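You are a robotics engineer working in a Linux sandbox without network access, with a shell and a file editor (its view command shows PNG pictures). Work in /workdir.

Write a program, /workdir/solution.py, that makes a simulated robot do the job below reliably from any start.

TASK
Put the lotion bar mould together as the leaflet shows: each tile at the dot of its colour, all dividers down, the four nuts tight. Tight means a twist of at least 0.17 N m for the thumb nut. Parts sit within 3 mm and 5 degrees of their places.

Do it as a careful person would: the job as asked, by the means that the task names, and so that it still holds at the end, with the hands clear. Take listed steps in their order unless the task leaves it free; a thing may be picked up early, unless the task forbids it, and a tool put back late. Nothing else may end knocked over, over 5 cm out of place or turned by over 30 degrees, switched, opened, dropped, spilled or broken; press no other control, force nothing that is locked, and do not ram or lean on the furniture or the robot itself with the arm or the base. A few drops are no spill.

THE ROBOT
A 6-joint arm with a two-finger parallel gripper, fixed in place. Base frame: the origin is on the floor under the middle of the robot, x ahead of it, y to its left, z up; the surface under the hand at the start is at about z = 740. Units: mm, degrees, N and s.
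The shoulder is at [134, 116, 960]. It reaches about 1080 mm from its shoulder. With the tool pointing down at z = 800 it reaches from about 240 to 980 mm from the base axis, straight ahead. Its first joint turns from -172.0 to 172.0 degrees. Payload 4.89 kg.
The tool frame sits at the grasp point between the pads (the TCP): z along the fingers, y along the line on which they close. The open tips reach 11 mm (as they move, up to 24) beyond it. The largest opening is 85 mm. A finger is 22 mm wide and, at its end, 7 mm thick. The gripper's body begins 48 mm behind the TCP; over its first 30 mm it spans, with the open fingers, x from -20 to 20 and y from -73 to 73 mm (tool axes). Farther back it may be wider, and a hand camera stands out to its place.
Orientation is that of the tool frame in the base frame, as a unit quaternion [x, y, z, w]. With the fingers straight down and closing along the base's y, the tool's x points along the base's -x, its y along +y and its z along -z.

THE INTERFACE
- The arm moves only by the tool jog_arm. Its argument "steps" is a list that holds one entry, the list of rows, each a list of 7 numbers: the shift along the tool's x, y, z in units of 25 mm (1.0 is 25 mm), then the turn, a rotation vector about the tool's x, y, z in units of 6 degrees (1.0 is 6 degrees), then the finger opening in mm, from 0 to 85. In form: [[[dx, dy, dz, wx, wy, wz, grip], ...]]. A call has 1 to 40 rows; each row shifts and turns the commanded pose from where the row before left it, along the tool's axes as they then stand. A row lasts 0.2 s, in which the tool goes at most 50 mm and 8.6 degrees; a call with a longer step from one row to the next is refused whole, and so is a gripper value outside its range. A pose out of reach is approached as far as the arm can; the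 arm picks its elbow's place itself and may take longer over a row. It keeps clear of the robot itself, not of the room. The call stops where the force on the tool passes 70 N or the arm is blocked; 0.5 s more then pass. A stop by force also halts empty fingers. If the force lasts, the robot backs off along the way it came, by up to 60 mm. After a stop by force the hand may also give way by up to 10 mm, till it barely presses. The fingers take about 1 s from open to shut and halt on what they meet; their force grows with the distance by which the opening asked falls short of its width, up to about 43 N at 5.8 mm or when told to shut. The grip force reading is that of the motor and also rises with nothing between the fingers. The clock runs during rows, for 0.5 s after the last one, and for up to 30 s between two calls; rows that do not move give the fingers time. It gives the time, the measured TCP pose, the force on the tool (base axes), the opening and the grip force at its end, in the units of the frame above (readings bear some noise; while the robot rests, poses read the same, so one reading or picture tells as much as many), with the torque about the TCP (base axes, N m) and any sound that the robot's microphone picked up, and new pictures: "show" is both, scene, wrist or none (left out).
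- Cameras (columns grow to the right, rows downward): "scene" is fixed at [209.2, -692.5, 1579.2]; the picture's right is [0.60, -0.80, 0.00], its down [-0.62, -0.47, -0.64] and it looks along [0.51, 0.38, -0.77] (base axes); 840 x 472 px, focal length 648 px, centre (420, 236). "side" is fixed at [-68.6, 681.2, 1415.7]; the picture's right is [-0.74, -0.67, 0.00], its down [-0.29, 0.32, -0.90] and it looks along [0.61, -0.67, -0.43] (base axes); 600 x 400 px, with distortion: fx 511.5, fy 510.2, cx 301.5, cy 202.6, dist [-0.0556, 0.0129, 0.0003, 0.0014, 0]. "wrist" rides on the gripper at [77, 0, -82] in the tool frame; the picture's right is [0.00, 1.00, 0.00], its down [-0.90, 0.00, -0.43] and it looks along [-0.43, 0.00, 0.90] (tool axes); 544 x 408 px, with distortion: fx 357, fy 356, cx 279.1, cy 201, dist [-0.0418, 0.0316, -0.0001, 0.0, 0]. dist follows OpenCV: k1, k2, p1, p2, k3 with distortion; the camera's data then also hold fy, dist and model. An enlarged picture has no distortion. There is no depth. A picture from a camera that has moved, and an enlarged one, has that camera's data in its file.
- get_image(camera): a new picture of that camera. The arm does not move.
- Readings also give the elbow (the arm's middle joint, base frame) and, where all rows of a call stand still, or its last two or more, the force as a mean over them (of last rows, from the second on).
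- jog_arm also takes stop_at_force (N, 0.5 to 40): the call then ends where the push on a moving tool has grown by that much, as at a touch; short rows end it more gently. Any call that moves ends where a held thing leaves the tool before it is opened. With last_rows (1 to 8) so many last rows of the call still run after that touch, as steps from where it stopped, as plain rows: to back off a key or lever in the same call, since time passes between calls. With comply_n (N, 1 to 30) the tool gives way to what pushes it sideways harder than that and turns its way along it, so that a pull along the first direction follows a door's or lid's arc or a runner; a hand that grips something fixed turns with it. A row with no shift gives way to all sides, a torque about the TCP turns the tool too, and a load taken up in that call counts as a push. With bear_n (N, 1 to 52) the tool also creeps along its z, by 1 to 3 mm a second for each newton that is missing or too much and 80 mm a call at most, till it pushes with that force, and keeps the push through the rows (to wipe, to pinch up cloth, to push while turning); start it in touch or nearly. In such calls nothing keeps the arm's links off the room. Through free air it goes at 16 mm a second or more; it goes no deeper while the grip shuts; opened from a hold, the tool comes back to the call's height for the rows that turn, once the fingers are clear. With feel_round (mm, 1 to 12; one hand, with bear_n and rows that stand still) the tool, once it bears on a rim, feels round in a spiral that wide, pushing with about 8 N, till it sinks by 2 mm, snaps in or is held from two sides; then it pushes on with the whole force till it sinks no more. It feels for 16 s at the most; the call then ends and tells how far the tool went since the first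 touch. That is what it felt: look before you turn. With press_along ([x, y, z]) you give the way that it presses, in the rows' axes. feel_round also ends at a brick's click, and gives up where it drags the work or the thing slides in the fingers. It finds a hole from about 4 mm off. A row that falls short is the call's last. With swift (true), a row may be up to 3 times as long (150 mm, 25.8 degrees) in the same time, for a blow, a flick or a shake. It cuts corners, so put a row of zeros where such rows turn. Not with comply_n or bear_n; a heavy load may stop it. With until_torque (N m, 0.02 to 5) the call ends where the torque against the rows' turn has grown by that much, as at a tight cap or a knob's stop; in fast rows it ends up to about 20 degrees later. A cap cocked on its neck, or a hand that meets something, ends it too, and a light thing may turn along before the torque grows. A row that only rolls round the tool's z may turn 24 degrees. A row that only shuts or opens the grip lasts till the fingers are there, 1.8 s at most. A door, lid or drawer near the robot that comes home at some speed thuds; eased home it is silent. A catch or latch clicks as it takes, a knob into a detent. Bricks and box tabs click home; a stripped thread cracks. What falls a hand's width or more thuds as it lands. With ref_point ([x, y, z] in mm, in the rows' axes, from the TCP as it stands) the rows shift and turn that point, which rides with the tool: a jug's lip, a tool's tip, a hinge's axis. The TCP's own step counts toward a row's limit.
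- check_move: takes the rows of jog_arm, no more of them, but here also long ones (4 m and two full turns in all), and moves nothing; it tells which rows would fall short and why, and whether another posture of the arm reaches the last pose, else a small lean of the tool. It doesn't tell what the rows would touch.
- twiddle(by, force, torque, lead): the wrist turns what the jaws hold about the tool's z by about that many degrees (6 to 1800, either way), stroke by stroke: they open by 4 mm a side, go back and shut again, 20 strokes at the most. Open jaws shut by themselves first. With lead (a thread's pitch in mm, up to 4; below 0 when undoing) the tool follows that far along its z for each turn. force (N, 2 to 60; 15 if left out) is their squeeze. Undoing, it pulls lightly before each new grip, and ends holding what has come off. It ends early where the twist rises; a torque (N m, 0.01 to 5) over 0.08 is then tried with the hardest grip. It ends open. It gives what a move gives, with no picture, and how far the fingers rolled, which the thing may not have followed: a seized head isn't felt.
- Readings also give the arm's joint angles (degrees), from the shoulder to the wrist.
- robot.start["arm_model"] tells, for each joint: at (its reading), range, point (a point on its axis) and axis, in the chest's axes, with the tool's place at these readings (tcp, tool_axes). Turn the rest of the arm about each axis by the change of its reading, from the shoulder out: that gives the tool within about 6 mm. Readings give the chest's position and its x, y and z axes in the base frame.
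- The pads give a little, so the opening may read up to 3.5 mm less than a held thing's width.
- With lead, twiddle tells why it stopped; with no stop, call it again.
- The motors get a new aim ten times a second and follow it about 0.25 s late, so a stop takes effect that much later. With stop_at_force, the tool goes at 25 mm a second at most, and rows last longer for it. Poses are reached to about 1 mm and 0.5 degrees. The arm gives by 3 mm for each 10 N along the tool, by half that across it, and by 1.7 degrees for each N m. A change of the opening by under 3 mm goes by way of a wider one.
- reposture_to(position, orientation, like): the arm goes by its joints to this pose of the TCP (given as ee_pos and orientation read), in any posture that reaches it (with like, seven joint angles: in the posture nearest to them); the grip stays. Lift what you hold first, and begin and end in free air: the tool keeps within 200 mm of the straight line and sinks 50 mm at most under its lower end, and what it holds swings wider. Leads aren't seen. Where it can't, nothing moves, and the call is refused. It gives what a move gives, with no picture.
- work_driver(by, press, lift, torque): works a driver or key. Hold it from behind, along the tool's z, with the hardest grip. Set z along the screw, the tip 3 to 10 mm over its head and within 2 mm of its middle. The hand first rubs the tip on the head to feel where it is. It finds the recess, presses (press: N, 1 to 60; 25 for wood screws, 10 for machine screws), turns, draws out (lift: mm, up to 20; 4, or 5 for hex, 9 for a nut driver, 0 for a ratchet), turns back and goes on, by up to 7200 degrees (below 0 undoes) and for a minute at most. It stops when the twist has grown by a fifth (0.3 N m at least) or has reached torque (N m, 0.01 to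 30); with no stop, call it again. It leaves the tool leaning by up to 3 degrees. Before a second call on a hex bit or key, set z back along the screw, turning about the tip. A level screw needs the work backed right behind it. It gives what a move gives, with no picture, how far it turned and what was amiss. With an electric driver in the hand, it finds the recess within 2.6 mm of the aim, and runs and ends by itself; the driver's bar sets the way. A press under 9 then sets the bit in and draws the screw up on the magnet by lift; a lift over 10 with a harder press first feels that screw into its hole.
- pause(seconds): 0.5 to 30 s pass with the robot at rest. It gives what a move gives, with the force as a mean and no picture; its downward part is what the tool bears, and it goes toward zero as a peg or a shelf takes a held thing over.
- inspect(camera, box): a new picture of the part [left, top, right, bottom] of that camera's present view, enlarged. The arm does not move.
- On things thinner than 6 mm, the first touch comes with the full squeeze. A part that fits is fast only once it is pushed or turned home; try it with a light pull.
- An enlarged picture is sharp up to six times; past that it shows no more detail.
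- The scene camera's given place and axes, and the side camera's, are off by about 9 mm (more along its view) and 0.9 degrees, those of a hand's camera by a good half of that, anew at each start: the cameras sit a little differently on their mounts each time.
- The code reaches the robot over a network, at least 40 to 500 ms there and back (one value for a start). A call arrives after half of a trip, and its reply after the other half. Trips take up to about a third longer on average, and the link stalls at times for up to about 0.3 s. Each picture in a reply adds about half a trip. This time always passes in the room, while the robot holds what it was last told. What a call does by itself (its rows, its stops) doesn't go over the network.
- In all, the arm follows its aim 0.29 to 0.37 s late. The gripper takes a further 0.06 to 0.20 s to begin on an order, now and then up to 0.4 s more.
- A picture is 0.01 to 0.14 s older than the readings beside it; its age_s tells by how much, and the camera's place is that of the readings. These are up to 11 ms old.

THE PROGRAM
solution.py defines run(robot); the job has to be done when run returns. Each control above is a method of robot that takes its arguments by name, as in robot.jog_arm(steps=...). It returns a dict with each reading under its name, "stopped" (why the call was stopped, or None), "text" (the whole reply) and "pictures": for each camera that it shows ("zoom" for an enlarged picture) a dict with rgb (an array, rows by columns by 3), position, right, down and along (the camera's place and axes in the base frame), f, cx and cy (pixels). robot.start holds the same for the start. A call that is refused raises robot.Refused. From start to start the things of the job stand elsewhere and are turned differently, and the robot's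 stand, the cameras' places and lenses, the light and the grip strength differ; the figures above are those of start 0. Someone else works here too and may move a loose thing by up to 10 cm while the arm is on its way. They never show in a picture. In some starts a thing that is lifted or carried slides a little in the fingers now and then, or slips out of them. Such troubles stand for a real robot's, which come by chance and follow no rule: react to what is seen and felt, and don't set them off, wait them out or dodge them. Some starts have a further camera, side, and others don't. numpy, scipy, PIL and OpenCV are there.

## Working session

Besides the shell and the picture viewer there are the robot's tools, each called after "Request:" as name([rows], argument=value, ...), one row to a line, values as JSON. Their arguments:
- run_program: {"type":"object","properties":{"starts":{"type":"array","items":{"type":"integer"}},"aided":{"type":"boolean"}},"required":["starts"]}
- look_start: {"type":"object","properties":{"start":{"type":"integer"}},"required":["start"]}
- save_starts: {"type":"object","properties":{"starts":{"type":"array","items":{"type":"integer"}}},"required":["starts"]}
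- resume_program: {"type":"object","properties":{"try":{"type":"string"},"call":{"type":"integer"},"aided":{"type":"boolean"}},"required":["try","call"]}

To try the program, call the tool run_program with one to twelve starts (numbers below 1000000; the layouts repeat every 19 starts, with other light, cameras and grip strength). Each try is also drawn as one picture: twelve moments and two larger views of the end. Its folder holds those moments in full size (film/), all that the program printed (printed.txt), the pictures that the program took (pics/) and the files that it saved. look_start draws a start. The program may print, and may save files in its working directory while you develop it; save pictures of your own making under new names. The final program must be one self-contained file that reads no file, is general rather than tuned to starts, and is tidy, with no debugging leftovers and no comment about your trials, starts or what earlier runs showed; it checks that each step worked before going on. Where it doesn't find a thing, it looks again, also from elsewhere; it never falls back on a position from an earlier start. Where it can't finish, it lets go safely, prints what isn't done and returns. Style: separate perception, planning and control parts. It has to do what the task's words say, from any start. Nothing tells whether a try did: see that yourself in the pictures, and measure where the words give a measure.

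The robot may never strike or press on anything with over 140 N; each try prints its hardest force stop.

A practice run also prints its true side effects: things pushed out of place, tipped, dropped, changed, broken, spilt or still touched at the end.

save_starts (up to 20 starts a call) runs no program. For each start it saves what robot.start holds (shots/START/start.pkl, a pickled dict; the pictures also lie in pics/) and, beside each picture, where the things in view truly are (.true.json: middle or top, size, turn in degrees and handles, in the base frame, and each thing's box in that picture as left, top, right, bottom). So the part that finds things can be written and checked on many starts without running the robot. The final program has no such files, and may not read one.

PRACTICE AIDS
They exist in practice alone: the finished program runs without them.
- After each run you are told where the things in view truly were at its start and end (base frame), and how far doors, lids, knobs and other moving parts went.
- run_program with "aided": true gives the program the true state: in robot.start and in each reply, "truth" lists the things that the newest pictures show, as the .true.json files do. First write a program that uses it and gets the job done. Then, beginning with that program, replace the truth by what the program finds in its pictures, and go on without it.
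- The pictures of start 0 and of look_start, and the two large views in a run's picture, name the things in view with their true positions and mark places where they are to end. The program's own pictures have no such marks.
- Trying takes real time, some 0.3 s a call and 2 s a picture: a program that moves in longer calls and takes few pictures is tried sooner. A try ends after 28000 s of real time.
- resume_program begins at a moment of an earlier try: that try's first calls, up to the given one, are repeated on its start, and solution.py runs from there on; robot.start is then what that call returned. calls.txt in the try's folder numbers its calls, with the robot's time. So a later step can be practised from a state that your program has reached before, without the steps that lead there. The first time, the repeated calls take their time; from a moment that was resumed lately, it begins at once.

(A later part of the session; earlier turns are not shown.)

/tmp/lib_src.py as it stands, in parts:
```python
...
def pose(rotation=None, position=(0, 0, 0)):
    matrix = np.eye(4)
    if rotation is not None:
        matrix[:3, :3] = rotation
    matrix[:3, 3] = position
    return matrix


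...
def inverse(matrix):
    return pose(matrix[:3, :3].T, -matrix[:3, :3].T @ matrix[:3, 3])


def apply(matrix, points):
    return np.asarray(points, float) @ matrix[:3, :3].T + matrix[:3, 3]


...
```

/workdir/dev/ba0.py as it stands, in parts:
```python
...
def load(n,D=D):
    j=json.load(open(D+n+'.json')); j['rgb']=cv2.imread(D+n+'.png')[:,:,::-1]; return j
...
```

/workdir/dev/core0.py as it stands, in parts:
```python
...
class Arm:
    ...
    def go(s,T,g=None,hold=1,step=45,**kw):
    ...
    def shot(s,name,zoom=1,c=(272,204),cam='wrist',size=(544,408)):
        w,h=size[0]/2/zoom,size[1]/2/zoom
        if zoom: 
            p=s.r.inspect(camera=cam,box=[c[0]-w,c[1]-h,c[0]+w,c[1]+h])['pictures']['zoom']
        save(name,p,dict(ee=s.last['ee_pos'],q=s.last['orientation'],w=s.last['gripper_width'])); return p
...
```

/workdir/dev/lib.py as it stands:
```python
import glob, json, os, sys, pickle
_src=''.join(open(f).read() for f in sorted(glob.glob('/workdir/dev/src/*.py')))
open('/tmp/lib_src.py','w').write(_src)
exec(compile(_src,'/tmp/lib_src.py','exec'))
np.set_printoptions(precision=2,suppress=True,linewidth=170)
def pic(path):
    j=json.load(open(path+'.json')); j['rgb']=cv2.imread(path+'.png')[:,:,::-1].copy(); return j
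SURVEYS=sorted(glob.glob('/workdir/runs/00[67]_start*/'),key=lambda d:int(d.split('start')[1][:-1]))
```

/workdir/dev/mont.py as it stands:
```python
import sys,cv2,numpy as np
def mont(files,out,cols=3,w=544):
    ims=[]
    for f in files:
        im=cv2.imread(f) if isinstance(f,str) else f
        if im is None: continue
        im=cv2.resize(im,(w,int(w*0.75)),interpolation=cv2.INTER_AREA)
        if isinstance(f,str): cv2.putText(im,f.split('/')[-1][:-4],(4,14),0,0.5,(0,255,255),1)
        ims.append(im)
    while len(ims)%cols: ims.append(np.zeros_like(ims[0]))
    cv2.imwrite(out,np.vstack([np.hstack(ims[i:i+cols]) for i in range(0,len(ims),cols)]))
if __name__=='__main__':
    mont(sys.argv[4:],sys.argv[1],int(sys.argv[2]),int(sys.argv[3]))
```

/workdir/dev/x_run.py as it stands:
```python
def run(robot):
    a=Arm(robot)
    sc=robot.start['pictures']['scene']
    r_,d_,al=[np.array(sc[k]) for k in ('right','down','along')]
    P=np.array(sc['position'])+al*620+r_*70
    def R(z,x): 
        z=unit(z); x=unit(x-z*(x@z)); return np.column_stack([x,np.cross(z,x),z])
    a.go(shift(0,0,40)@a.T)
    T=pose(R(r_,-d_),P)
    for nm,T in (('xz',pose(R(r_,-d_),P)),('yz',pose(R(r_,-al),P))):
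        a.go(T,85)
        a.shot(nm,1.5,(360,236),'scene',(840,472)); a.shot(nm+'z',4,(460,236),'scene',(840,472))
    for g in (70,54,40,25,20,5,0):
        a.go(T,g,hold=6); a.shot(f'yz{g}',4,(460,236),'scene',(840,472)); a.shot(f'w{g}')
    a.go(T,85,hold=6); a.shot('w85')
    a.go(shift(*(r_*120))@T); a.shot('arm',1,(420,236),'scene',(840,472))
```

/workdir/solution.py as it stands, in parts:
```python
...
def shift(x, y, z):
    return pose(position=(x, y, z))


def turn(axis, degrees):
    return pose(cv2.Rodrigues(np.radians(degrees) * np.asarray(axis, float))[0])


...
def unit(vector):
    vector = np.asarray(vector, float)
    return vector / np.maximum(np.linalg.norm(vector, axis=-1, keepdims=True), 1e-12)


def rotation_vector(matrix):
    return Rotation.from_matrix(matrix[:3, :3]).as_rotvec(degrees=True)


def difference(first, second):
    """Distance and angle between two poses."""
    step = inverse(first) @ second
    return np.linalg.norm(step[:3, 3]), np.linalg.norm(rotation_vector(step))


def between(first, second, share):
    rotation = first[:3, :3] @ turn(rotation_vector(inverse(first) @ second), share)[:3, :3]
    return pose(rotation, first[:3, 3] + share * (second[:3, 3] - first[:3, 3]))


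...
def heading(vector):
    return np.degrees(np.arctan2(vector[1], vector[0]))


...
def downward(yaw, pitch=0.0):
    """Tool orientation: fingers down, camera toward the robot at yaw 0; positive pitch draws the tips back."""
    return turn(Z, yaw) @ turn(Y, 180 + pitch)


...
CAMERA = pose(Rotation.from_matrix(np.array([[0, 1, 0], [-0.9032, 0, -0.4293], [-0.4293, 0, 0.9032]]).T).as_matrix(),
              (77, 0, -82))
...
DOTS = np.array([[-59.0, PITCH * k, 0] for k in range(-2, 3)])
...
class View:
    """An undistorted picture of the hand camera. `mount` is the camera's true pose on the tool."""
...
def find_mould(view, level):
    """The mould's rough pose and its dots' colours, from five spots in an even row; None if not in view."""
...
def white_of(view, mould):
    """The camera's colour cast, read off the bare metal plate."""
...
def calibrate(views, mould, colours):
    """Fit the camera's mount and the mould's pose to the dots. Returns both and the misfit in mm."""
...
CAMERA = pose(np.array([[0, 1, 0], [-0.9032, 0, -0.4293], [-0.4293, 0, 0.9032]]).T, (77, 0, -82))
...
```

Request:
run_program(starts=[0], aided=true)

```text
start 0: the program ran to its end; ended at 36 s after 32 calls; force stops 0; side effects: none; picture: runs/008_start0/film.png
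truly, at the start (base frame, mm): mould base middle [683.0, -248.0, 766.0], turned -90.0 degrees; purple stamp tile middle [633.0, -453.0, 754.0], turned -90.0 degrees; yellow stamp tile middle [633.0, -528.0, 754.0], turned -90.0 degrees; blue stamp tile middle [633.0, -603.0, 754.0], turned -90.0 degrees; green stamp tile middle [708.0, -488.0, 754.0], turned -90.0 degrees; pink stamp tile middle [708.0, -568.0, 754.0], turned -90.0 degrees; grooved wall middle [723.0, -42.0, 765.0], turned 0.0 degrees; grooved wall middle [723.0, 23.0, 765.0], turned 0.0 degrees; divider plate middle [798.0, -433.0, 772.0], turned -90.0 degrees; divider plate middle [798.0, -471.0, 772.0], turned -90.0 degrees; divider plate middle [798.0, -509.0, 772.0], turned -90.0 degrees; divider plate middle [798.0, -547.0, 772.0], turned -90.0 degrees; divider plate middle [798.0, -585.0, 772.0], turned -90.0 degrees; divider plate middle [798.0, -623.0, 772.0], turned -90.0 degrees; thumb nut middle [633.0, 102.0, 762.0], turned 180.0 degrees; thumb nut middle [693.0, 102.0, 762.0], turned 180.0 degrees
truly, at the end (base frame, mm): mould base middle [683.0, -248.0, 766.0], turned -90.0 degrees; purple stamp tile middle [633.0, -453.0, 754.0], turned -90.0 degrees; yellow stamp tile middle [633.0, -528.0, 754.0], turned -90.0 degrees; blue stamp tile middle [633.0, -603.0, 754.0], turned -90.0 degrees; green stamp tile middle [708.0, -488.0, 754.0], turned -90.0 degrees; pink stamp tile middle [708.0, -568.0, 754.0], turned -90.0 degrees; grooved wall middle [723.0, -42.0, 765.0], turned 0.0 degrees; grooved wall middle [723.0, 23.0, 765.0], turned 0.0 degrees; divider plate middle [798.0, -433.0, 772.0], turned -90.0 degrees; divider plate middle [798.0, -471.0, 772.0], turned -90.0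 degrees; divider plate middle [798.0, -509.0, 772.0], turned -90.0 degrees; divider plate middle [798.0, -547.0, 772.0], turned -90.0 degrees; divider plate middle [798.0, -585.0, 772.0], turned -90.0 degrees; divider plate middle [798.0, -623.0, 772.0], turned -90.0 degrees; thumb nut middle [633.0, 102.0, 762.0], turned 180.0 degrees; thumb nut middle [693.0, 102.0, 762.0], turned 180.0 degrees
```

```bash
cd /workdir && cat runs/008_start0/log.txt | cut -c1-200 | head -8; cat > dev/t_grip.py <<'E'
from lib import *
D='/workdir/runs/008_start0/'
def grid(nm,plane,rng,S=3):
    p=pic(D+nm); T=pose(Rotation.from_quat(p['q']).as_matrix(),p['ee'])
    C=pose(np.column_stack([p['right'],p['down'],p['along']]),p['position'])
    (a0,a1),(z0,z1)=rng
    zz,aa=np.meshgrid(np.arange(z0,z1,1/S),np.arange(a1,a0,-1/S))
    P=np.zeros(zz.shape+(3,)); P[...,2]=zz; P[...,plane]=aa
    L=apply(inverse(C)@T,P); uv=(L[...,:2]/L[...,2:]*p['f']+[p['cx'],p['cy']]).astype(np.float32)
    im=cv2.remap(p['rgb'][:,:,::-1],uv,None,cv2.INTER_LINEAR)
    im=(255*(im/255)**0.6).astype(np.uint8)
    for z in range(z0,z1,20):
        x=int((z-z0)*S); im[::3,x]=(0,0,255) if z==0 else (255,255,0); cv2.putText(im,str(z),(x+1,10),0,0.35,(0,255,255),1)
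    for a in range(a0+20,a1+1,20):
        y=int((a1-a)*S); im[y,::3]=(0,0,255) if a==0 else (255,255,0); cv2.putText(im,str(a),(1,y+10),0,0.35,(0,255,255),1)
    return im
cv2.imwrite('/tmp/g1.png',np.hstack([grid('xz',0,((-140,140),(-260,40)),2.6),grid('yz',1,((-140,140),(-260,40)),2.6)]))
ims=[grid(n,1,((-80,80),(-100,40)),2.8) for n in ('yzz','yz70','yz54','yz40','yz25','yz20','yz5','yz0')]
cv2.imwrite('/tmp/g2.png',np.vstack([np.hstack(ims[:4]),np.hstack(ims[4:])]))
E
cd dev && python t_grip.py
```

```text
go [ 504.8 -125.2 1125.7] -> [505.2, -124.9, 1126.7] [1.1 0. ] F [-0.6, -0.3, 0.5] [0.02, 0.03, 0.0] w 85.0 0.2 t 1.2 
go [ 565.7 -511.  1100.3] -> [533.7, -313.0, 1112.9] [201.   91.6] F [0.8, -0.3, -0.6] [0.02, -0.02, -0.01] w 85.0 0.0 t 4.6 bot's body; short by 14.0 mm and 6.0 degrees)
joints allow a turn about the tool's z of: [130.0, 0.0]
chest position: [0.1, -0.0, 960.0]
chest axes: [[1.0, 0.0, 0.0], [0.0, 1.0, 0.0], [0.0, 0.0, 1.0]]
go [ 565.7 -511.  1100.3] -> [534.6, -315.8, 1112.9] [198.1  62.5] F [-0.4, -1.0, 0.8] [0.0, -0.02, -0.02] w 85.0 0.1 t 6.5 bot's body; short by 22.0 mm and 7.0 degrees)
joints allow a turn about the tool's z of: [130.0, 0.0]
chest position: [0.1, -0.0, 960.0]
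```

View /tmp/g1.png

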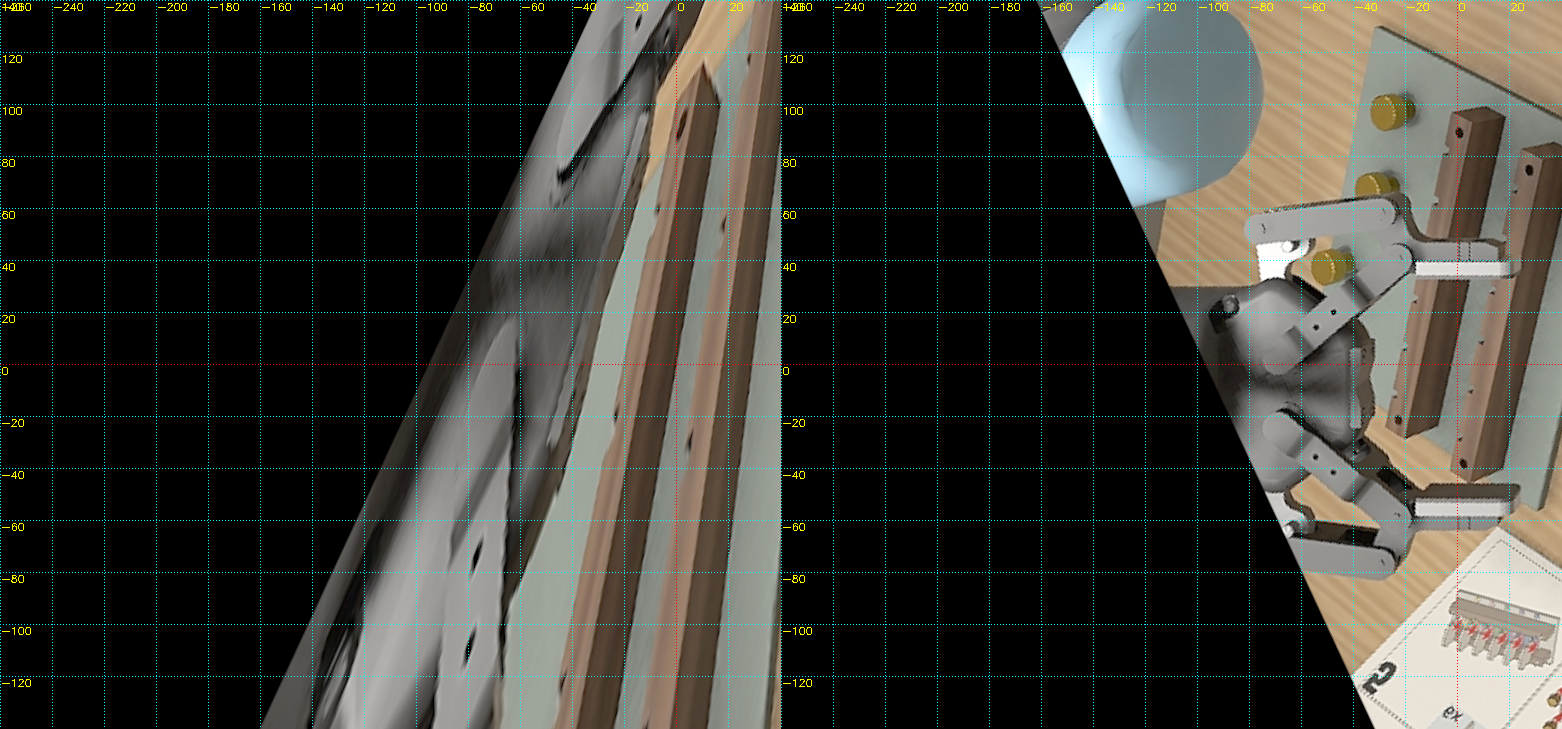

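View /tmp/g2.png

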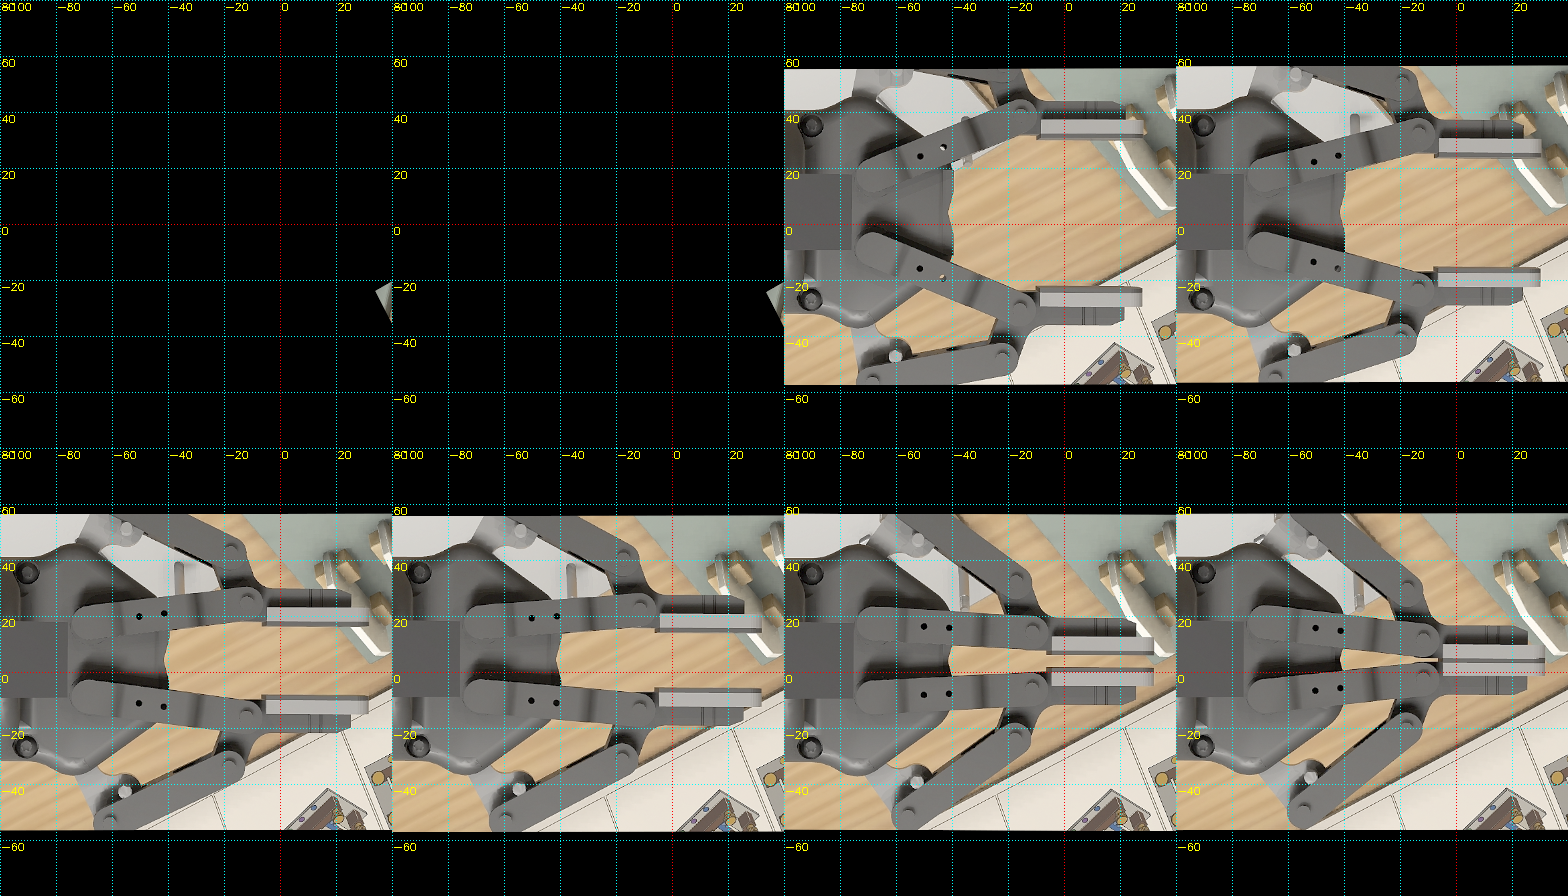

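```bash
cd /workdir && cat > dev/x_run.py <<'E'
def run(robot):
    a=Arm(robot)
    sc=robot.start['pictures']['scene']
    r_,d_,al=[np.array(sc[k]) for k in ('right','down','along')]
    P=np.array(sc['position'])+al*680+r_*150
    def R(z,x): 
        z=unit(z); x=unit(x-z*(x@z)); return np.column_stack([x,np.cross(z,x),z])
    a.go(shift(0,0,40)@a.T)
    T=pose(R(r_,-al),P)
    a.go(pose(a.T[:3,:3],P+[0,0,40]))
    a.go(T); a.go(T); a.shot('yz',1.2,(420,236),'scene',(840,472))
    for k in (90,-90):
        a.go(T); a.go(T@turn(Z,k)); a.shot(f'xz{k}',1.2,(420,236),'scene',(840,472))
E
cat dev/src/*.py dev/core0.py dev/x_run.py > solution.py
```

```text
(no output)
```

Request:
run_program(starts=[0], aided=true)

```text
start 0: the program ran to its end; ended at 22 s after 11 calls; force stops 0; side effects: none; picture: runs/009_start0/film.png
truly, at the start (base frame, mm): mould base middle [683.0, -248.0, 766.0], turned -90.0 degrees; purple stamp tile middle [633.0, -453.0, 754.0], turned -90.0 degrees; yellow stamp tile middle [633.0, -528.0, 754.0], turned -90.0 degrees; blue stamp tile middle [633.0, -603.0, 754.0], turned -90.0 degrees; green stamp tile middle [708.0, -488.0, 754.0], turned -90.0 degrees; pink stamp tile middle [708.0, -568.0, 754.0], turned -90.0 degrees; grooved wall middle [723.0, -42.0, 765.0], turned 0.0 degrees; grooved wall middle [723.0, 23.0, 765.0], turned 0.0 degrees; divider plate middle [798.0, -433.0, 772.0], turned -90.0 degrees; divider plate middle [798.0, -471.0, 772.0], turned -90.0 degrees; divider plate middle [798.0, -509.0, 772.0], turned -90.0 degrees; divider plate middle [798.0, -547.0, 772.0], turned -90.0 degrees; divider plate middle [798.0, -585.0, 772.0], turned -90.0 degrees; divider plate middle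 [798.0, -623.0, 772.0], turned -90.0 degrees; thumb nut middle [633.0, 102.0, 762.0], turned 180.0 degrees; thumb nut middle [693.0, 102.0, 762.0], turned 180.0 degrees
truly, at the end (base frame, mm): mould base middle [683.0, -248.0, 766.0], turned -90.0 degrees; purple stamp tile middle [633.0, -453.0, 754.0], turned -90.0 degrees; yellow stamp tile middle [633.0, -528.0, 754.0], turned -90.0 degrees; blue stamp tile middle [633.0, -603.0, 754.0], turned -90.0 degrees; green stamp tile middle [708.0, -488.0, 754.0], turned -90.0 degrees; pink stamp tile middle [708.0, -568.0, 754.0], turned -90.0 degrees; grooved wall middle [723.0, -42.0, 765.0], turned 0.0 degrees; grooved wall middle [723.0, 23.0, 765.0], turned 0.0 degrees; divider plate middle [798.0, -433.0, 772.0], turned -90.0 degrees; divider plate middle [798.0, -471.0, 772.0], turned -90.0 degrees; divider plate middle [798.0, -509.0, 772.0], turned -90.0 degrees; divider plate middle [798.0, -547.0, 772.0], turned -90.0 degrees; divider plate middle [798.0, -585.0, 772.0], turned -90.0 degrees; divider plate middle [798.0, -623.0, 772.0], turned -90.0 degrees; thumb nut middle [633.0, 102.0, 762.0], turned 180.0 degrees; thumb nut middle [693.0, 102.0, 762.0], turned 180.0 degrees
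```

```bash
cd /workdir && cut -c1-120 runs/009_start0/log.txt; cd dev; sed -i 's/008_start0/009_start0/; /^cv2.imwrite/d; /^ims=/d' t_grip.py; cat >> t_grip.py <<'E'
cv2.imwrite('/tmp/g1.png',np.vstack([np.hstack([grid('xz90',0,((-140,140),(-320,40)),2.2),grid('xz-90',0,((-140,140),(-320,40)),2.2)]),np.hstack([grid('yz',1,((-140,140),(-320,40)),2.2)]*2)]))
E
python t_grip.py
```

```text
go [ 504.8 -125.2 1125.7] -> [504.9, -124.7, 1126.3] [0.8 0. ] F [-0.6, -0.3, 0.5] [0.02, 0.03, 0.0] w 85.0 0.2 t 1.2 
go [ 644.3 -551.9 1094. ] -> [642.8, -551.7, 1093.4] [1.6 0. ] F [0.0, -0.6, 0.3] [0.03, -0.01, -0.03] w 85.0 0.1 t 4.6 
go [ 644.3 -551.9 1054. ] -> [646.4, -551.6, 1054.3] [2.1 0.4] F [1.1, -0.3, 0.1] [-0.02, -0.04, 0.03] w 85.0 0.0 t 8.7 
go [ 644.3 -551.9 1054. ] -> [644.3, -552.1, 1054.3] [0.4 0.1] F [-0.4, -0.2, 0.8] [0.0, -0.01, -0.02] w 85.0 0.1 t 10.1
go [ 644.3 -551.9 1054. ] -> [644.5, -552.2, 1053.3] [0.8 0.1] F [0.2, -0.2, -0.1] [0.0, -0.03, 0.0] w 85.0 0.0 t 11.8 
go [ 644.3 -551.9 1054. ] -> [644.4, -552.1, 1054.1] [0.3 0.1] F [0.9, -1.3, 0.9] [-0.01, -0.02, -0.04] w 85.0 0.0 t 15.
go [ 644.3 -551.9 1054. ] -> [644.3, -552.2, 1054.2] [0.4 0.1] F [0.7, 0.6, -0.3] [0.02, 0.0, 0.01] w 85.0 0.1 t 19.4 
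go [ 644.3 -551.9 1054. ] -> [644.3, -552.2, 1054.2] [ 0.4 55.1] F [1.1, 0.4, 0.8] [0.0, -0.01, 0.0] w 85.0 0.1 t 21.3 
```

View /tmp/g1.png

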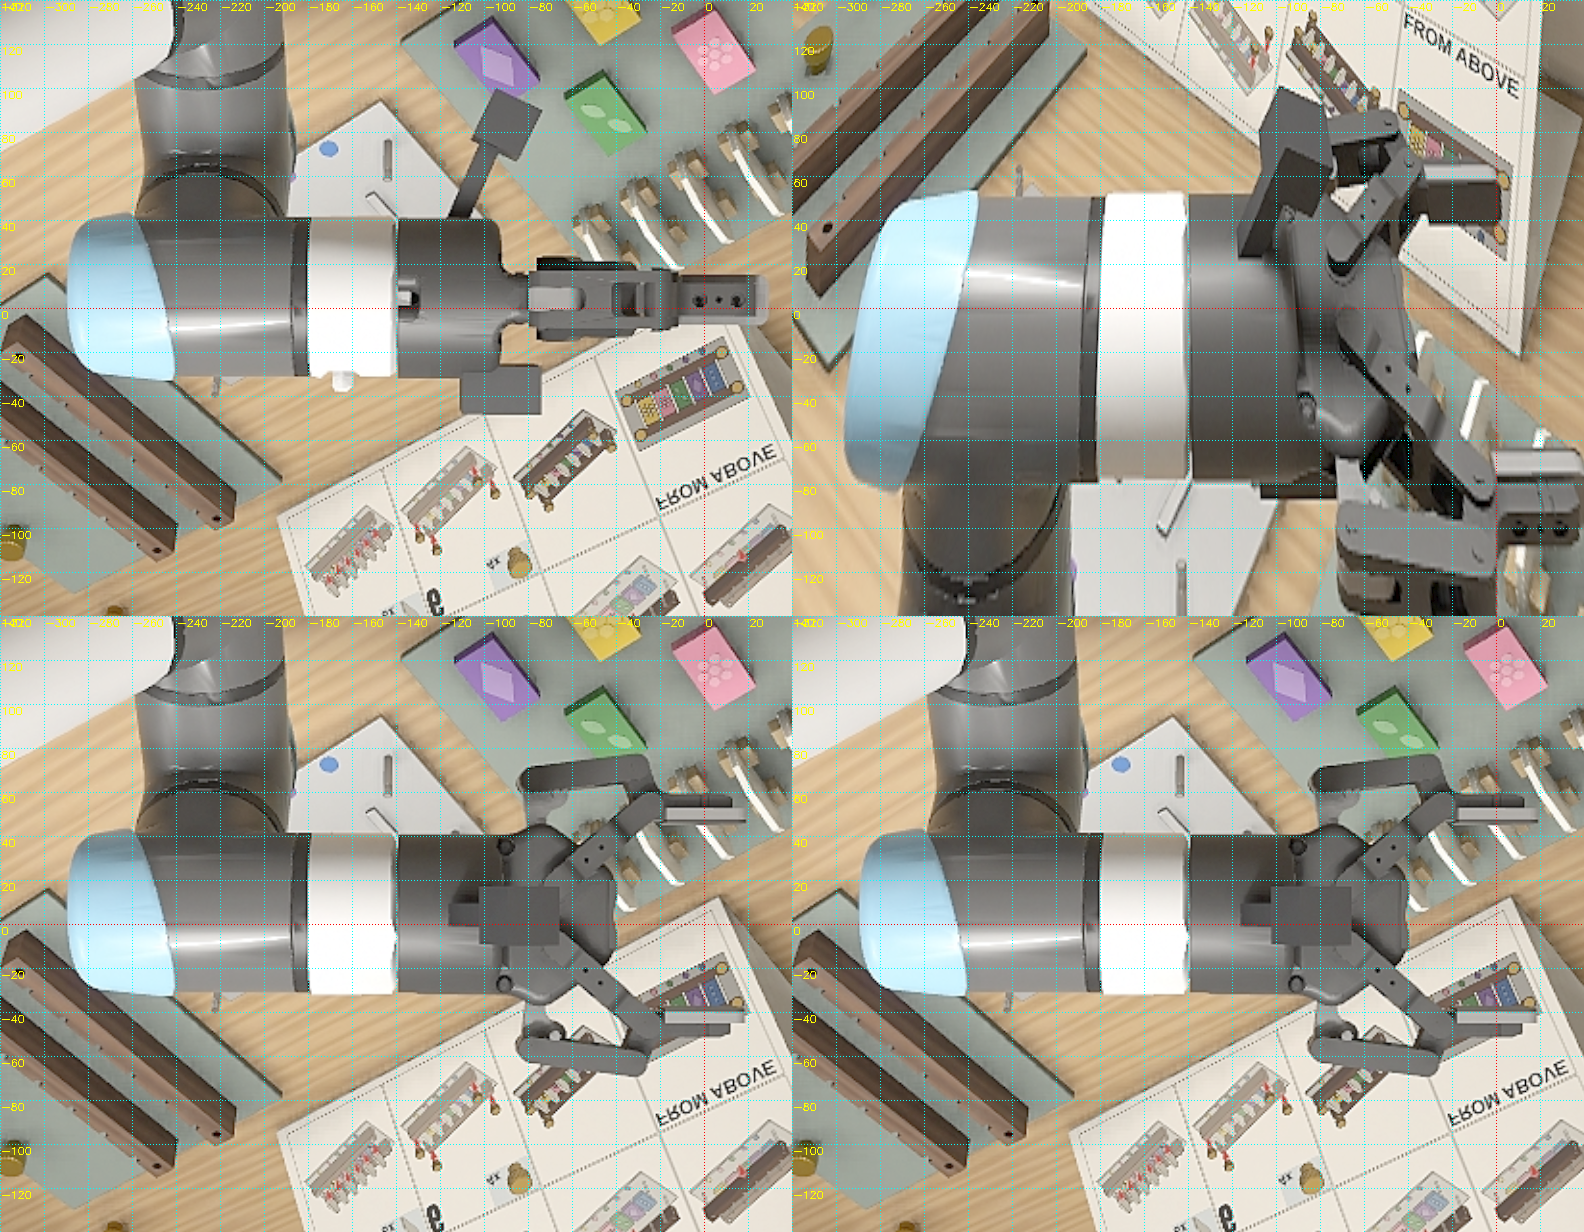

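```bash
cd /workdir && cat > dev/core1.py <<'E'
import json, pickle
def log(*a):
    with open('log.txt','a') as f: print(*a,file=f)
def save(name,pic,extra=None):
    cv2.imwrite(name+'.png',pic['rgb'][:,:,::-1])
    d={k:(v.tolist() if hasattr(v,'tolist') else v) for k,v in pic.items() if k!='rgb'}
    if extra: d.update(extra)
    json.dump(d,open(name+'.json','w'))
def look(target,dist,yaw,pitch):
    T=downward(yaw,pitch); C=T@CAMERA
    return shift(*(np.array(target,float)-dist*C[:3,2]-C[:3,3]))@T
def tip(w): return 24-57.15+np.sqrt(57.15**2-(w/2-6.2)**2)
class Arm:
    def __init__(s,robot):
        s.r=robot; s.last=robot.start; s.T=s.meas(); s.g=85
    def meas(s): return pose(Rotation.from_quat(s.last['orientation']).as_matrix(),s.last['ee_pos'])
    def go(s,T,g=None,hold=1,step=45,tag='',**kw):
        if g is not None: s.g=g
        d,a=difference(s.T,T); n=int(max(1,np.ceil(d/step),np.ceil(a/8)))
        P=[between(s.T,T,k/n) for k in range(n+1)]+[T]*hold
        rows=[]
        for A,B in zip(P,P[1:]):
            D=inverse(A)@B; rows.append([*map(float,D[:3,3]/25),*map(float,rotation_vector(D)/6),float(s.g)])
        for k in range(0,len(rows),40):
            r=s.r.jog_arm(steps=[rows[k:k+40]],**kw)
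            if r['stopped'] or 'short by' in r['text']: break
        s.last=r; M=s.meas(); e=difference(M,T)
        s.T=M if r['stopped'] or 'short by' in r['text'] or 'bear_n' in kw else between(T,M,0.2)
        log(tag,'go',np.round(T[:3,3],1),'err',np.round(M[:3,3]-T[:3,3],1),round(e[1],1),'F',r['wrist_force'],r['moment'],'w',r['gripper_width'],r['finger_force'],'t',r['time_s'],r['stopped'] or '',[l for l in r['text'].split('\n') if 'sound' in l or 'short' in l or 'touch' in l])
        return r
    def up(s,h,**kw): return s.go(shift(0,0,h)@s.T,**kw)
    def shot(s,name,zoom=1,c=(272,204),cam='wrist',size=(544,408)):
        w,h=size[0]/2/zoom,size[1]/2/zoom
        p=s.r.inspect(camera=cam,box=[c[0]-w,c[1]-h,c[0]+w,c[1]+h])['pictures']['zoom']
        save(name,p,dict(ee=s.last['ee_pos'],q=s.last['orientation'],w=s.last['gripper_width'])); return p
    def scene(s,name,P,zoom=6):
        sc=SC; L=np.array([sc['right'],sc['down'],sc['along']])@(np.array(P)-sc['position'])
        s.shot(name,zoom,L[:2]/L[2]*sc['f']+[sc['cx'],sc['cy']],'scene',(840,472))
E
cat > dev/x_run.py <<'E'
def run(robot):
    global SC
    SC=robot.start['pictures']['scene']
    a=Arm(robot); tr=robot.start['truth']
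    a.go(shift(520,-200,1130)@downward(0,10)); v=View(a.shot('o0'))
    m,cols=find_mould(v,748); w=white_of(v,m); vs=[]
    for i,(d,y,p,z) in enumerate([(330,0,10,2.5),(240,0,30,1.8),(300,75,15,1.8),(240,0,-25,1.8),(300,-75,15,1.8),(250,-40,-15,1.8)]):
        a.go(look(apply(m,DOTS[2]),d,y,p)); vs.append(View(a.shot(f'c{i}',z),white=w))
    mount,m,e=calibrate(vs,m,cols)
    pickle.dump((mount,m,w,cols),open('cal.pkl','wb'))
    B=[t for t in tr if t['name']=='mould base'][0]['centre']
    off=m[:3,3]-[B[0],B[1],748]; log('off',off,heading(m[:3,0]))
    def at(P,z,R): return shift(P[0],P[1],z)@R
    def pick(name,P,ztip,R,wid,op):
        a.go(shift(0,0,900-a.T[2,3])@a.T)
        a.go(at(P,900,R),op); a.go(at(P,ztip+tip(wid)+50,R)); a.shot(name+'_pre')
        a.go(at(P,ztip+tip(wid),R),step=10)
        a.go(a.T,0,hold=3,tag=name+' shut'); a.shot(name+'_grip')
        a.up(60,step=15); a.shot(name+'_hand'); a.shot(name+'_handz',1.7,(279,240))
        a.up(900-a.T[2,3])
    def place(name,P,zbot,lift,R,wid,op,force=6):
        a.go(at(P,900,R)); 
        a.go(at(P,zbot+lift+tip(wid),R),step=20); a.shot(name+'_over')
        a.go(at(P,zbot+tip(wid)-3,R),step=1.5,stop_at_force=force,hold=0,tag=name+' down, nominal z %.1f'%(zbot+tip(wid))); a.shot(name+'_in')
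        a.scene(name+'_sc',[P[0],P[1],760])
        a.go(a.T,op,hold=2); a.up(50,step=15); a.shot(name+'_done')
    R=downward(90)
    for k,c in enumerate(cols):
        t=[t for t in tr if t['name'].startswith(c)][0]; P=np.array(t['centre'])+off
        pick(c,P,749+off[2]+2.5,R,54,72)
        place(c,apply(m,[0,37*(k-2),0]),m[2,3]+2.5,9,R,54,66)
    W=[t for t in tr if t['name']=='grooved wall']
    for i,t in enumerate(W):
        a.up(930-a.T[2,3]); a.go(look(np.array(t['centre']),330,0,25)); a.shot(f'w{i}')
E
cat dev/src/*.py dev/core1.py dev/x_run.py > solution.py
```

```text
(no output)
```

Request:
run_program(starts=[0], aided=true)

```text
start 0: the program ran to its end; ended at 175 s after 120 calls; force stops 0; side effects: none; picture: runs/010_start0/film.png
truly, at the start (base frame, mm): mould base middle [683.0, -248.0, 766.0], turned -90.0 degrees; purple stamp tile middle [633.0, -453.0, 754.0], turned -90.0 degrees; yellow stamp tile middle [633.0, -528.0, 754.0], turned -90.0 degrees; blue stamp tile middle [633.0, -603.0, 754.0], turned -90.0 degrees; green stamp tile middle [708.0, -488.0, 754.0], turned -90.0 degrees; pink stamp tile middle [708.0, -568.0, 754.0], turned -90.0 degrees; grooved wall middle [723.0, -42.0, 765.0], turned 0.0 degrees; grooved wall middle [723.0, 23.0, 765.0], turned 0.0 degrees; divider plate middle [798.0, -433.0, 772.0], turned -90.0 degrees; divider plate middle [798.0, -471.0, 772.0], turned -90.0 degrees; divider plate middle [798.0, -509.0, 772.0], turned -90.0 degrees; divider plate middle [798.0, -547.0, 772.0], turned -90.0 degrees; divider plate middle [798.0, -585.0, 772.0], turned -90.0 degrees; divider plate middle [798.0, -623.0, 772.0], turned -90.0 degrees; thumb nut middle [633.0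, 102.0, 762.0], turned 180.0 degrees; thumb nut middle [693.0, 102.0, 762.0], turned 180.0 degrees
truly, at the end (base frame, mm): mould base middle [683.0, -248.0, 766.0], turned -90.0 degrees; purple stamp tile middle [683.0, -285.0, 753.0], turned -90.0 degrees; yellow stamp tile middle [683.0, -174.0, 753.0], turned -90.0 degrees; blue stamp tile middle [683.0, -322.0, 753.0], turned -90.0 degrees; green stamp tile middle [684.0, -248.0, 753.0], turned -90.0 degrees; pink stamp tile middle [683.0, -211.0, 753.0], turned -90.0 degrees; grooved wall middle [723.0, -42.0, 765.0], turned 0.0 degrees; grooved wall middle [723.0, 23.0, 765.0], turned 0.0 degrees; divider plate middle [798.0, -433.0, 772.0], turned -90.0 degrees; divider plate middle [798.0, -471.0, 772.0], turned -90.0 degrees; divider plate middle [798.0, -509.0, 772.0], turned -90.0 degrees; divider plate middle [798.0, -547.0, 772.0], turned -90.0 degrees; divider plate middle [798.0, -585.0, 772.0], turned -90.0 degrees; divider plate middle [798.0, -623.0, 772.0], turned -90.0 degrees; thumb nut middle [633.0, 102.0, 762.0], turned 180.0 degrees; thumb nut middle [693.0, 102.0, 762.0], turned 180.0 degrees
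```

```bash
cd /workdir && grep -A1 -E "shut|down|off" runs/010_start0/log.txt | cut -c1-260; python dev/mont.py /tmp/m1.png 4 400 runs/010_start0/{purple,green}_{pre,grip,hand,over,in,sc,done}.png runs/010_start0/w?.png
```

```text
off [0.06084485 1.22460455 0.21508376] 0.09375985191117417
 go [ 580.7 -204.1  900. ] err [ 0.2 -0.   0. ] 0.0 F [1.1, 0.0, -0.4] [0.0, 0.05, 0.0] w 85.0 0.1 t 22.5  []
--
blue shut go [ 633.1 -601.7  771.6] err [ 0.2  0.2 -0.3] 0.1 F [0.0, 0.2, 0.2] [0.01, 0.02, 0.0] w 54.2 41.9 t 33.3  []
 go [ 633.2 -601.7  831.6] err [ 0.9 -0.4  0.3] 0.1 F [0.4, -0.3, -1.3] [-0.03, 0.0, 0.02] w 54.2 41.3 t 35.6  []
--
blue down, nominal z 770.8 go [ 683.2 -320.8  767.8] err [-0.2  0.4  2.3] 0.2 F [-0.5, 1.2, 5.4] [0.08, 0.12, -0.01] w 54.2 41.9 t 46.2  []
 go [ 683.1 -320.7  768.3] err [-0.1  0.2  1.9] 0.1 F [-0.8, 0.4, 0.3] [0.03, 0.01, 0.02] w 66.0 0.1 t 49.5  []
--
purple shut go [ 633.1 -451.7  771.7] err [ 0.   0.4 -0.4] 0.1 F [0.6, -0.8, 0.4] [0.04, 0.04, 0.01] w 54.0 41.4 t 61.6  []
 go [ 633.1 -451.6  831.6] err [-0.3 -0.2  0.1] 0.1 F [0.4, -0.3, -0.4] [0.04, -0.01, -0.02] w 54.0 41.1 t 64.0  []
--
purple down, nominal z 770.8 go [ 683.1 -283.8  767.8] err [ 0.2 -0.   2.6] 0.2 F [0.3, 0.2, 0.1] [0.0, 0.02, 0.0] w 54.0 41.3 t 73.9 stopped in row 8: the force on the tool changed by as much as was asked; the commanded pose now lies on the row's line, as far
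 go [ 683.3 -283.8  770.4] err [0.  0.  0.1] 0.0 F [1.5, 0.7, 0.3] [0.01, 0.04, -0.03] w 66.2 0.0 t 76.4  []
--
green shut go [ 708.1 -486.8  771.8] err [ 0.3 -0.1 -0.8] 0.2 F [-0.3, 0.9, -0.1] [-0.03, 0.03, -0.01] w 54.0 41.8 t 89.0  []
 go [ 708.2 -486.8  831.6] err [ 0.2 -0.1 -0.5] 0.1 F [0.5, 0.1, 0.0] [0.03, -0.01, -0.02] w 54.0 41.5 t 91.3  []
--
green down, nominal z 770.8 go [ 683.1 -246.8  767.8] err [ 0.4 -0.3  2.3] 0.3 F [-0.9, 0.1, 0.4] [0.0, -0.03, 0.01] w 54.0 41.8 t 101.8 stopped in row 8: the force on the tool changed by as much as was asked; the commanded pose now lies on the row's line, as 
 go [ 683.5 -247.1  770.1] err [ 0.  -0.1  0. ] 0.0 F [0.7, 0.1, -0.2] [0.0, 0.01, -0.03] w 65.9 0.1 t 104.6  []
--
pink shut go [ 708.  -566.9  771.8] err [-0.2 -0.4  0.3] 0.4 F [-0.4, 0.3, 0.2] [0.04, -0.01, 0.02] w 54.0 41.3 t 118.0  []
 go [ 708.  -566.9  831.9] err [-0.2  0.9 -0.2] 0.3 F [-0.6, 0.4, 0.0] [-0.01, 0.03, -0.01] w 54.0 41.6 t 120.5  []
--
pink down, nominal z 770.8 go [ 683.  -209.8  767.8] err [ 0.1 -0.2  3.2] 0.1 F [1.1, -0.5, 0.6] [-0.04, 0.05, 0.01] w 54.0 41.1 t 131.3 stopped in row 8: the force on the tool changed by as much as was asked; the commanded pose now lies on the row's line, as 
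 go [ 683.1 -210.   771. ] err [0. 0. 0.] 0.0 F [-0.8, 0.5, 0.6] [0.02, -0.02, 0.0] w 66.0 0.0 t 134.2  []
--
yellow shut go [ 633.  -526.7  771.8] err [-0.1  0.4  0.5] 0.2 F [-1.0, -0.3, -0.3] [0.0, 0.0, 0.01] w 54.0 41.8 t 147.3  []
 go [ 633.  -526.6  831.9] err [-0.3  0.3  0.2] 0.2 F [-0.2, -0.6, -0.3] [0.0, -0.01, -0.03] w 54.0 41.8 t 149.6  []
--
yellow down, nominal z 770.8 go [ 682.9 -172.8  767.8] err [ 0.2 -0.2  3.6] 0.2 F [-1.0, 0.0, -0.5] [-0.02, -0.01, -0.04] w 54.0 41.5 t 160.2 stopped in row 8: the force on the tool changed by as much as was asked; the commanded pose now lies on the row's line
 go [ 683.1 -173.   771.4] err [0. 0. 0.] 0.0 F [0.8, 0.1, 0.0] [-0.04, 0.02, -0.01] w 65.8 0.0 t 163.0  []
```

View /tmp/m1.png

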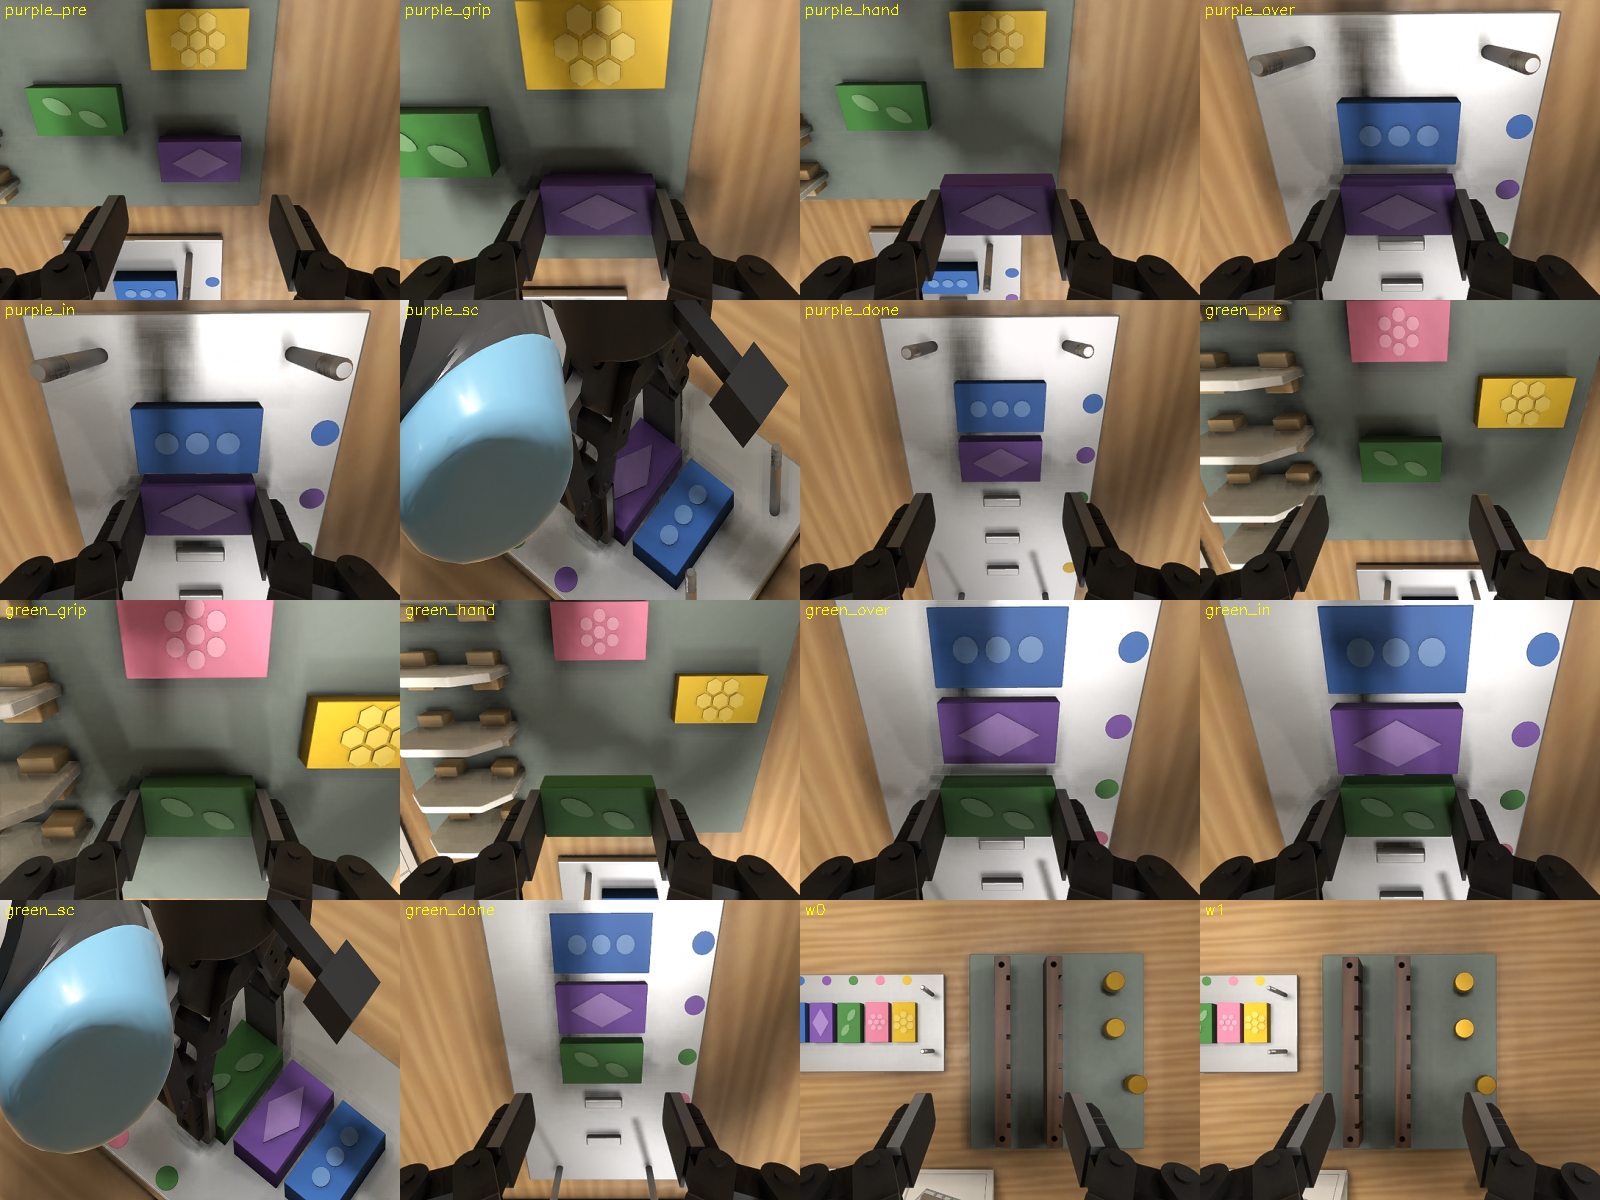

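```bash
cd /workdir && tail -3 runs/010_start0/calls.txt | cut -c1-150; python - <<'E'
import pickle,numpy as np
mount,m,w,cols=pickle.load(open('/workdir/runs/010_start0/cal.pkl','rb'))
s=pickle.load(open('/workdir/shots/0/start.pkl','rb'))['pictures']['scene']
open('/workdir/dev/x_head.py','w').write('m=np.array(%r)\nSC=%r\n'%(m.tolist(),{k:np.array(v).tolist() for k,v in s.items() if k in('right','down','along','position','f','cx','cy')}))
E
cat > dev/x_run.py <<'E'
def run(robot):
    a=Arm(robot); off=np.array([0.06,1.22,0.2])
    def at(P,z,R): return shift(P[0],P[1],z)@R@shift(0,0,-TIP)
    def pick(name,P,ztip,R,wid,op):
        global TIP; TIP=tip(wid)
        a.go(shift(0,0,920-a.T[2,3])@a.T)
        a.go(at(P,900,R),op); a.go(at(P,ztip+50,R)); a.shot(name+'_pre')
        a.go(at(P,ztip,R),step=10)
        a.go(a.T,0,hold=3,tag=name+' shut'); a.shot(name+'_grip')
        a.up(60,step=15); a.shot(name+'_hand'); a.shot(name+'_handz',1.7,(279,240))
        a.up(920-a.T[2,3])
    def place(name,P,zbot,lift,R,wid,op,force=8):
        a.go(at(P,900,R)); 
        a.go(at(P,zbot+lift,R),step=20); a.shot(name+'_over')
        a.go(at(P,zbot-3,R),step=2,stop_at_force=force,hold=0,tag=name+' down'); a.shot(name+'_in')
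        a.scene(name+'_sc',[P[0],P[1],770],4)
        if op: a.go(a.T,op,hold=2); a.up(50,step=15); a.shot(name+'_done')
    for i,(P,s) in enumerate((([723,-42,0],1),([723,23,0],-1))):
        pick(f'wall{i}',P+off,749.2+16,downward(0),20,40)
        place(f'wall{i}',apply(m,[37.5*s,0,0]),m[2,3]+16,50,downward(90*s),20,34)
    a.up(930-a.T[2,3]); a.go(look(m[:3,3]+[0,0,33],260,0,25),85); a.shot('both')
    for k,y in enumerate((-90,90)):
        a.go(look(m[:3,3]+[0,y,33],230,0,25),85); a.shot(f'both{k}',2.2)
    for i in range(6):
        pick(f'div{i}',[798,-433-38*i,0]+off,749.2+31,downward(0,-20),5,22)
        place(f'div{i}',apply(m,[0,37*(i-2.5),0]),m[2,3]+31,38,downward(0,-20),5,20)
    a.up(930-a.T[2,3]); a.go(look(m[:3,3]+[0,0,33],260,0,25),85); a.shot('alldiv')
    for i,(P,S) in enumerate((([633,102,0],[-37.5,109.5,0]),([693,102,0],[37.5,109.5,0]))):
        pick(f'nut{i}',P+off,749.2+15.5,downward(0),25,42)
        place(f'nut{i}',apply(m,S),m[2,3]+33+15.5,16,downward(0),25,0,force=4)
        for k in range(3):
            r=robot.twiddle(by=1800,force=15,torque=0.25,lead=1.0); a.last=r; a.T=a.meas(); log('down twiddle',r['text']); a.shot(f'nut{i}_t{k}')
        a.go(a.T,42); a.up(50,step=15); a.shot(f'nut{i}_done')
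E
cat dev/src/*.py dev/core1.py dev/x_head.py dev/x_run.py > solution.py
```

```text
118 172.5 s jog_arm
119 174.1 s jog_arm
120 174.3 s inspect
```

Request:
resume_program(try="010_start0", call=119, aided=true)

```text
start 0: the program ran to its end; ended at 545 s after 222 calls; force stops 0; side effects: none; picture: runs/011_start0/film.png
truly, at the start (base frame, mm): mould base middle [683.0, -248.0, 766.0], turned -90.0 degrees; purple stamp tile middle [633.0, -453.0, 754.0], turned -90.0 degrees; yellow stamp tile middle [633.0, -528.0, 754.0], turned -90.0 degrees; blue stamp tile middle [633.0, -603.0, 754.0], turned -90.0 degrees; green stamp tile middle [708.0, -488.0, 754.0], turned -90.0 degrees; pink stamp tile middle [708.0, -568.0, 754.0], turned -90.0 degrees; grooved wall middle [723.0, -42.0, 765.0], turned 0.0 degrees; grooved wall middle [723.0, 23.0, 765.0], turned 0.0 degrees; divider plate middle [798.0, -433.0, 772.0], turned -90.0 degrees; divider plate middle [798.0, -471.0, 772.0], turned -90.0 degrees; divider plate middle [798.0, -509.0, 772.0], turned -90.0 degrees; divider plate middle [798.0, -547.0, 772.0], turned -90.0 degrees; divider plate middle [798.0, -585.0, 772.0], turned -90.0 degrees; divider plate middle [798.0, -623.0, 772.0], turned -90.0 degrees; thumb nut middle [633.0, 102.0, 762.0], turned 180.0 degrees; thumb nut middle [693.0, 102.0, 762.0], turned 180.0 degrees
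truly, at the end (base frame, mm): mould base middle [683.0, -248.0, 766.0], turned -90.0 degrees; purple stamp tile middle [683.0, -285.0, 753.0], turned -90.0 degrees; yellow stamp tile middle [683.0, -174.0, 753.0], turned -90.0 degrees; blue stamp tile middle [683.0, -322.0, 753.0], turned -90.0 degrees; green stamp tile middle [683.0, -248.0, 753.0], turned -90.0 degrees; pink stamp tile middle [683.0, -210.0, 753.0], turned -90.0 degrees; grooved wall middle [721.0, -247.0, 764.0], turned 90.0 degrees; grooved wall middle [644.0, -247.0, 764.0], turned -90.0 degrees; divider plate middle [683.0, -340.0, 771.0], turned -90.0 degrees; divider plate middle [682.0, -303.0, 771.0], turned -90.0 degrees; divider plate middle [683.0, -266.0, 771.0], turned -90.0 degrees; divider plate middle [684.0, -229.0, 771.0], turned -90.0 degrees; divider plate middle [682.0, -192.0, 771.0], turned -90.0 degrees; divider plate middle [682.0, -154.0, 771.0], turned -90.0 degrees; thumb nut middle [691.0, -99.0, 754.0], turned -37.0 degrees; thumb nut middle [770.0, -101.0, 752.0], turned -126.0 degrees
```

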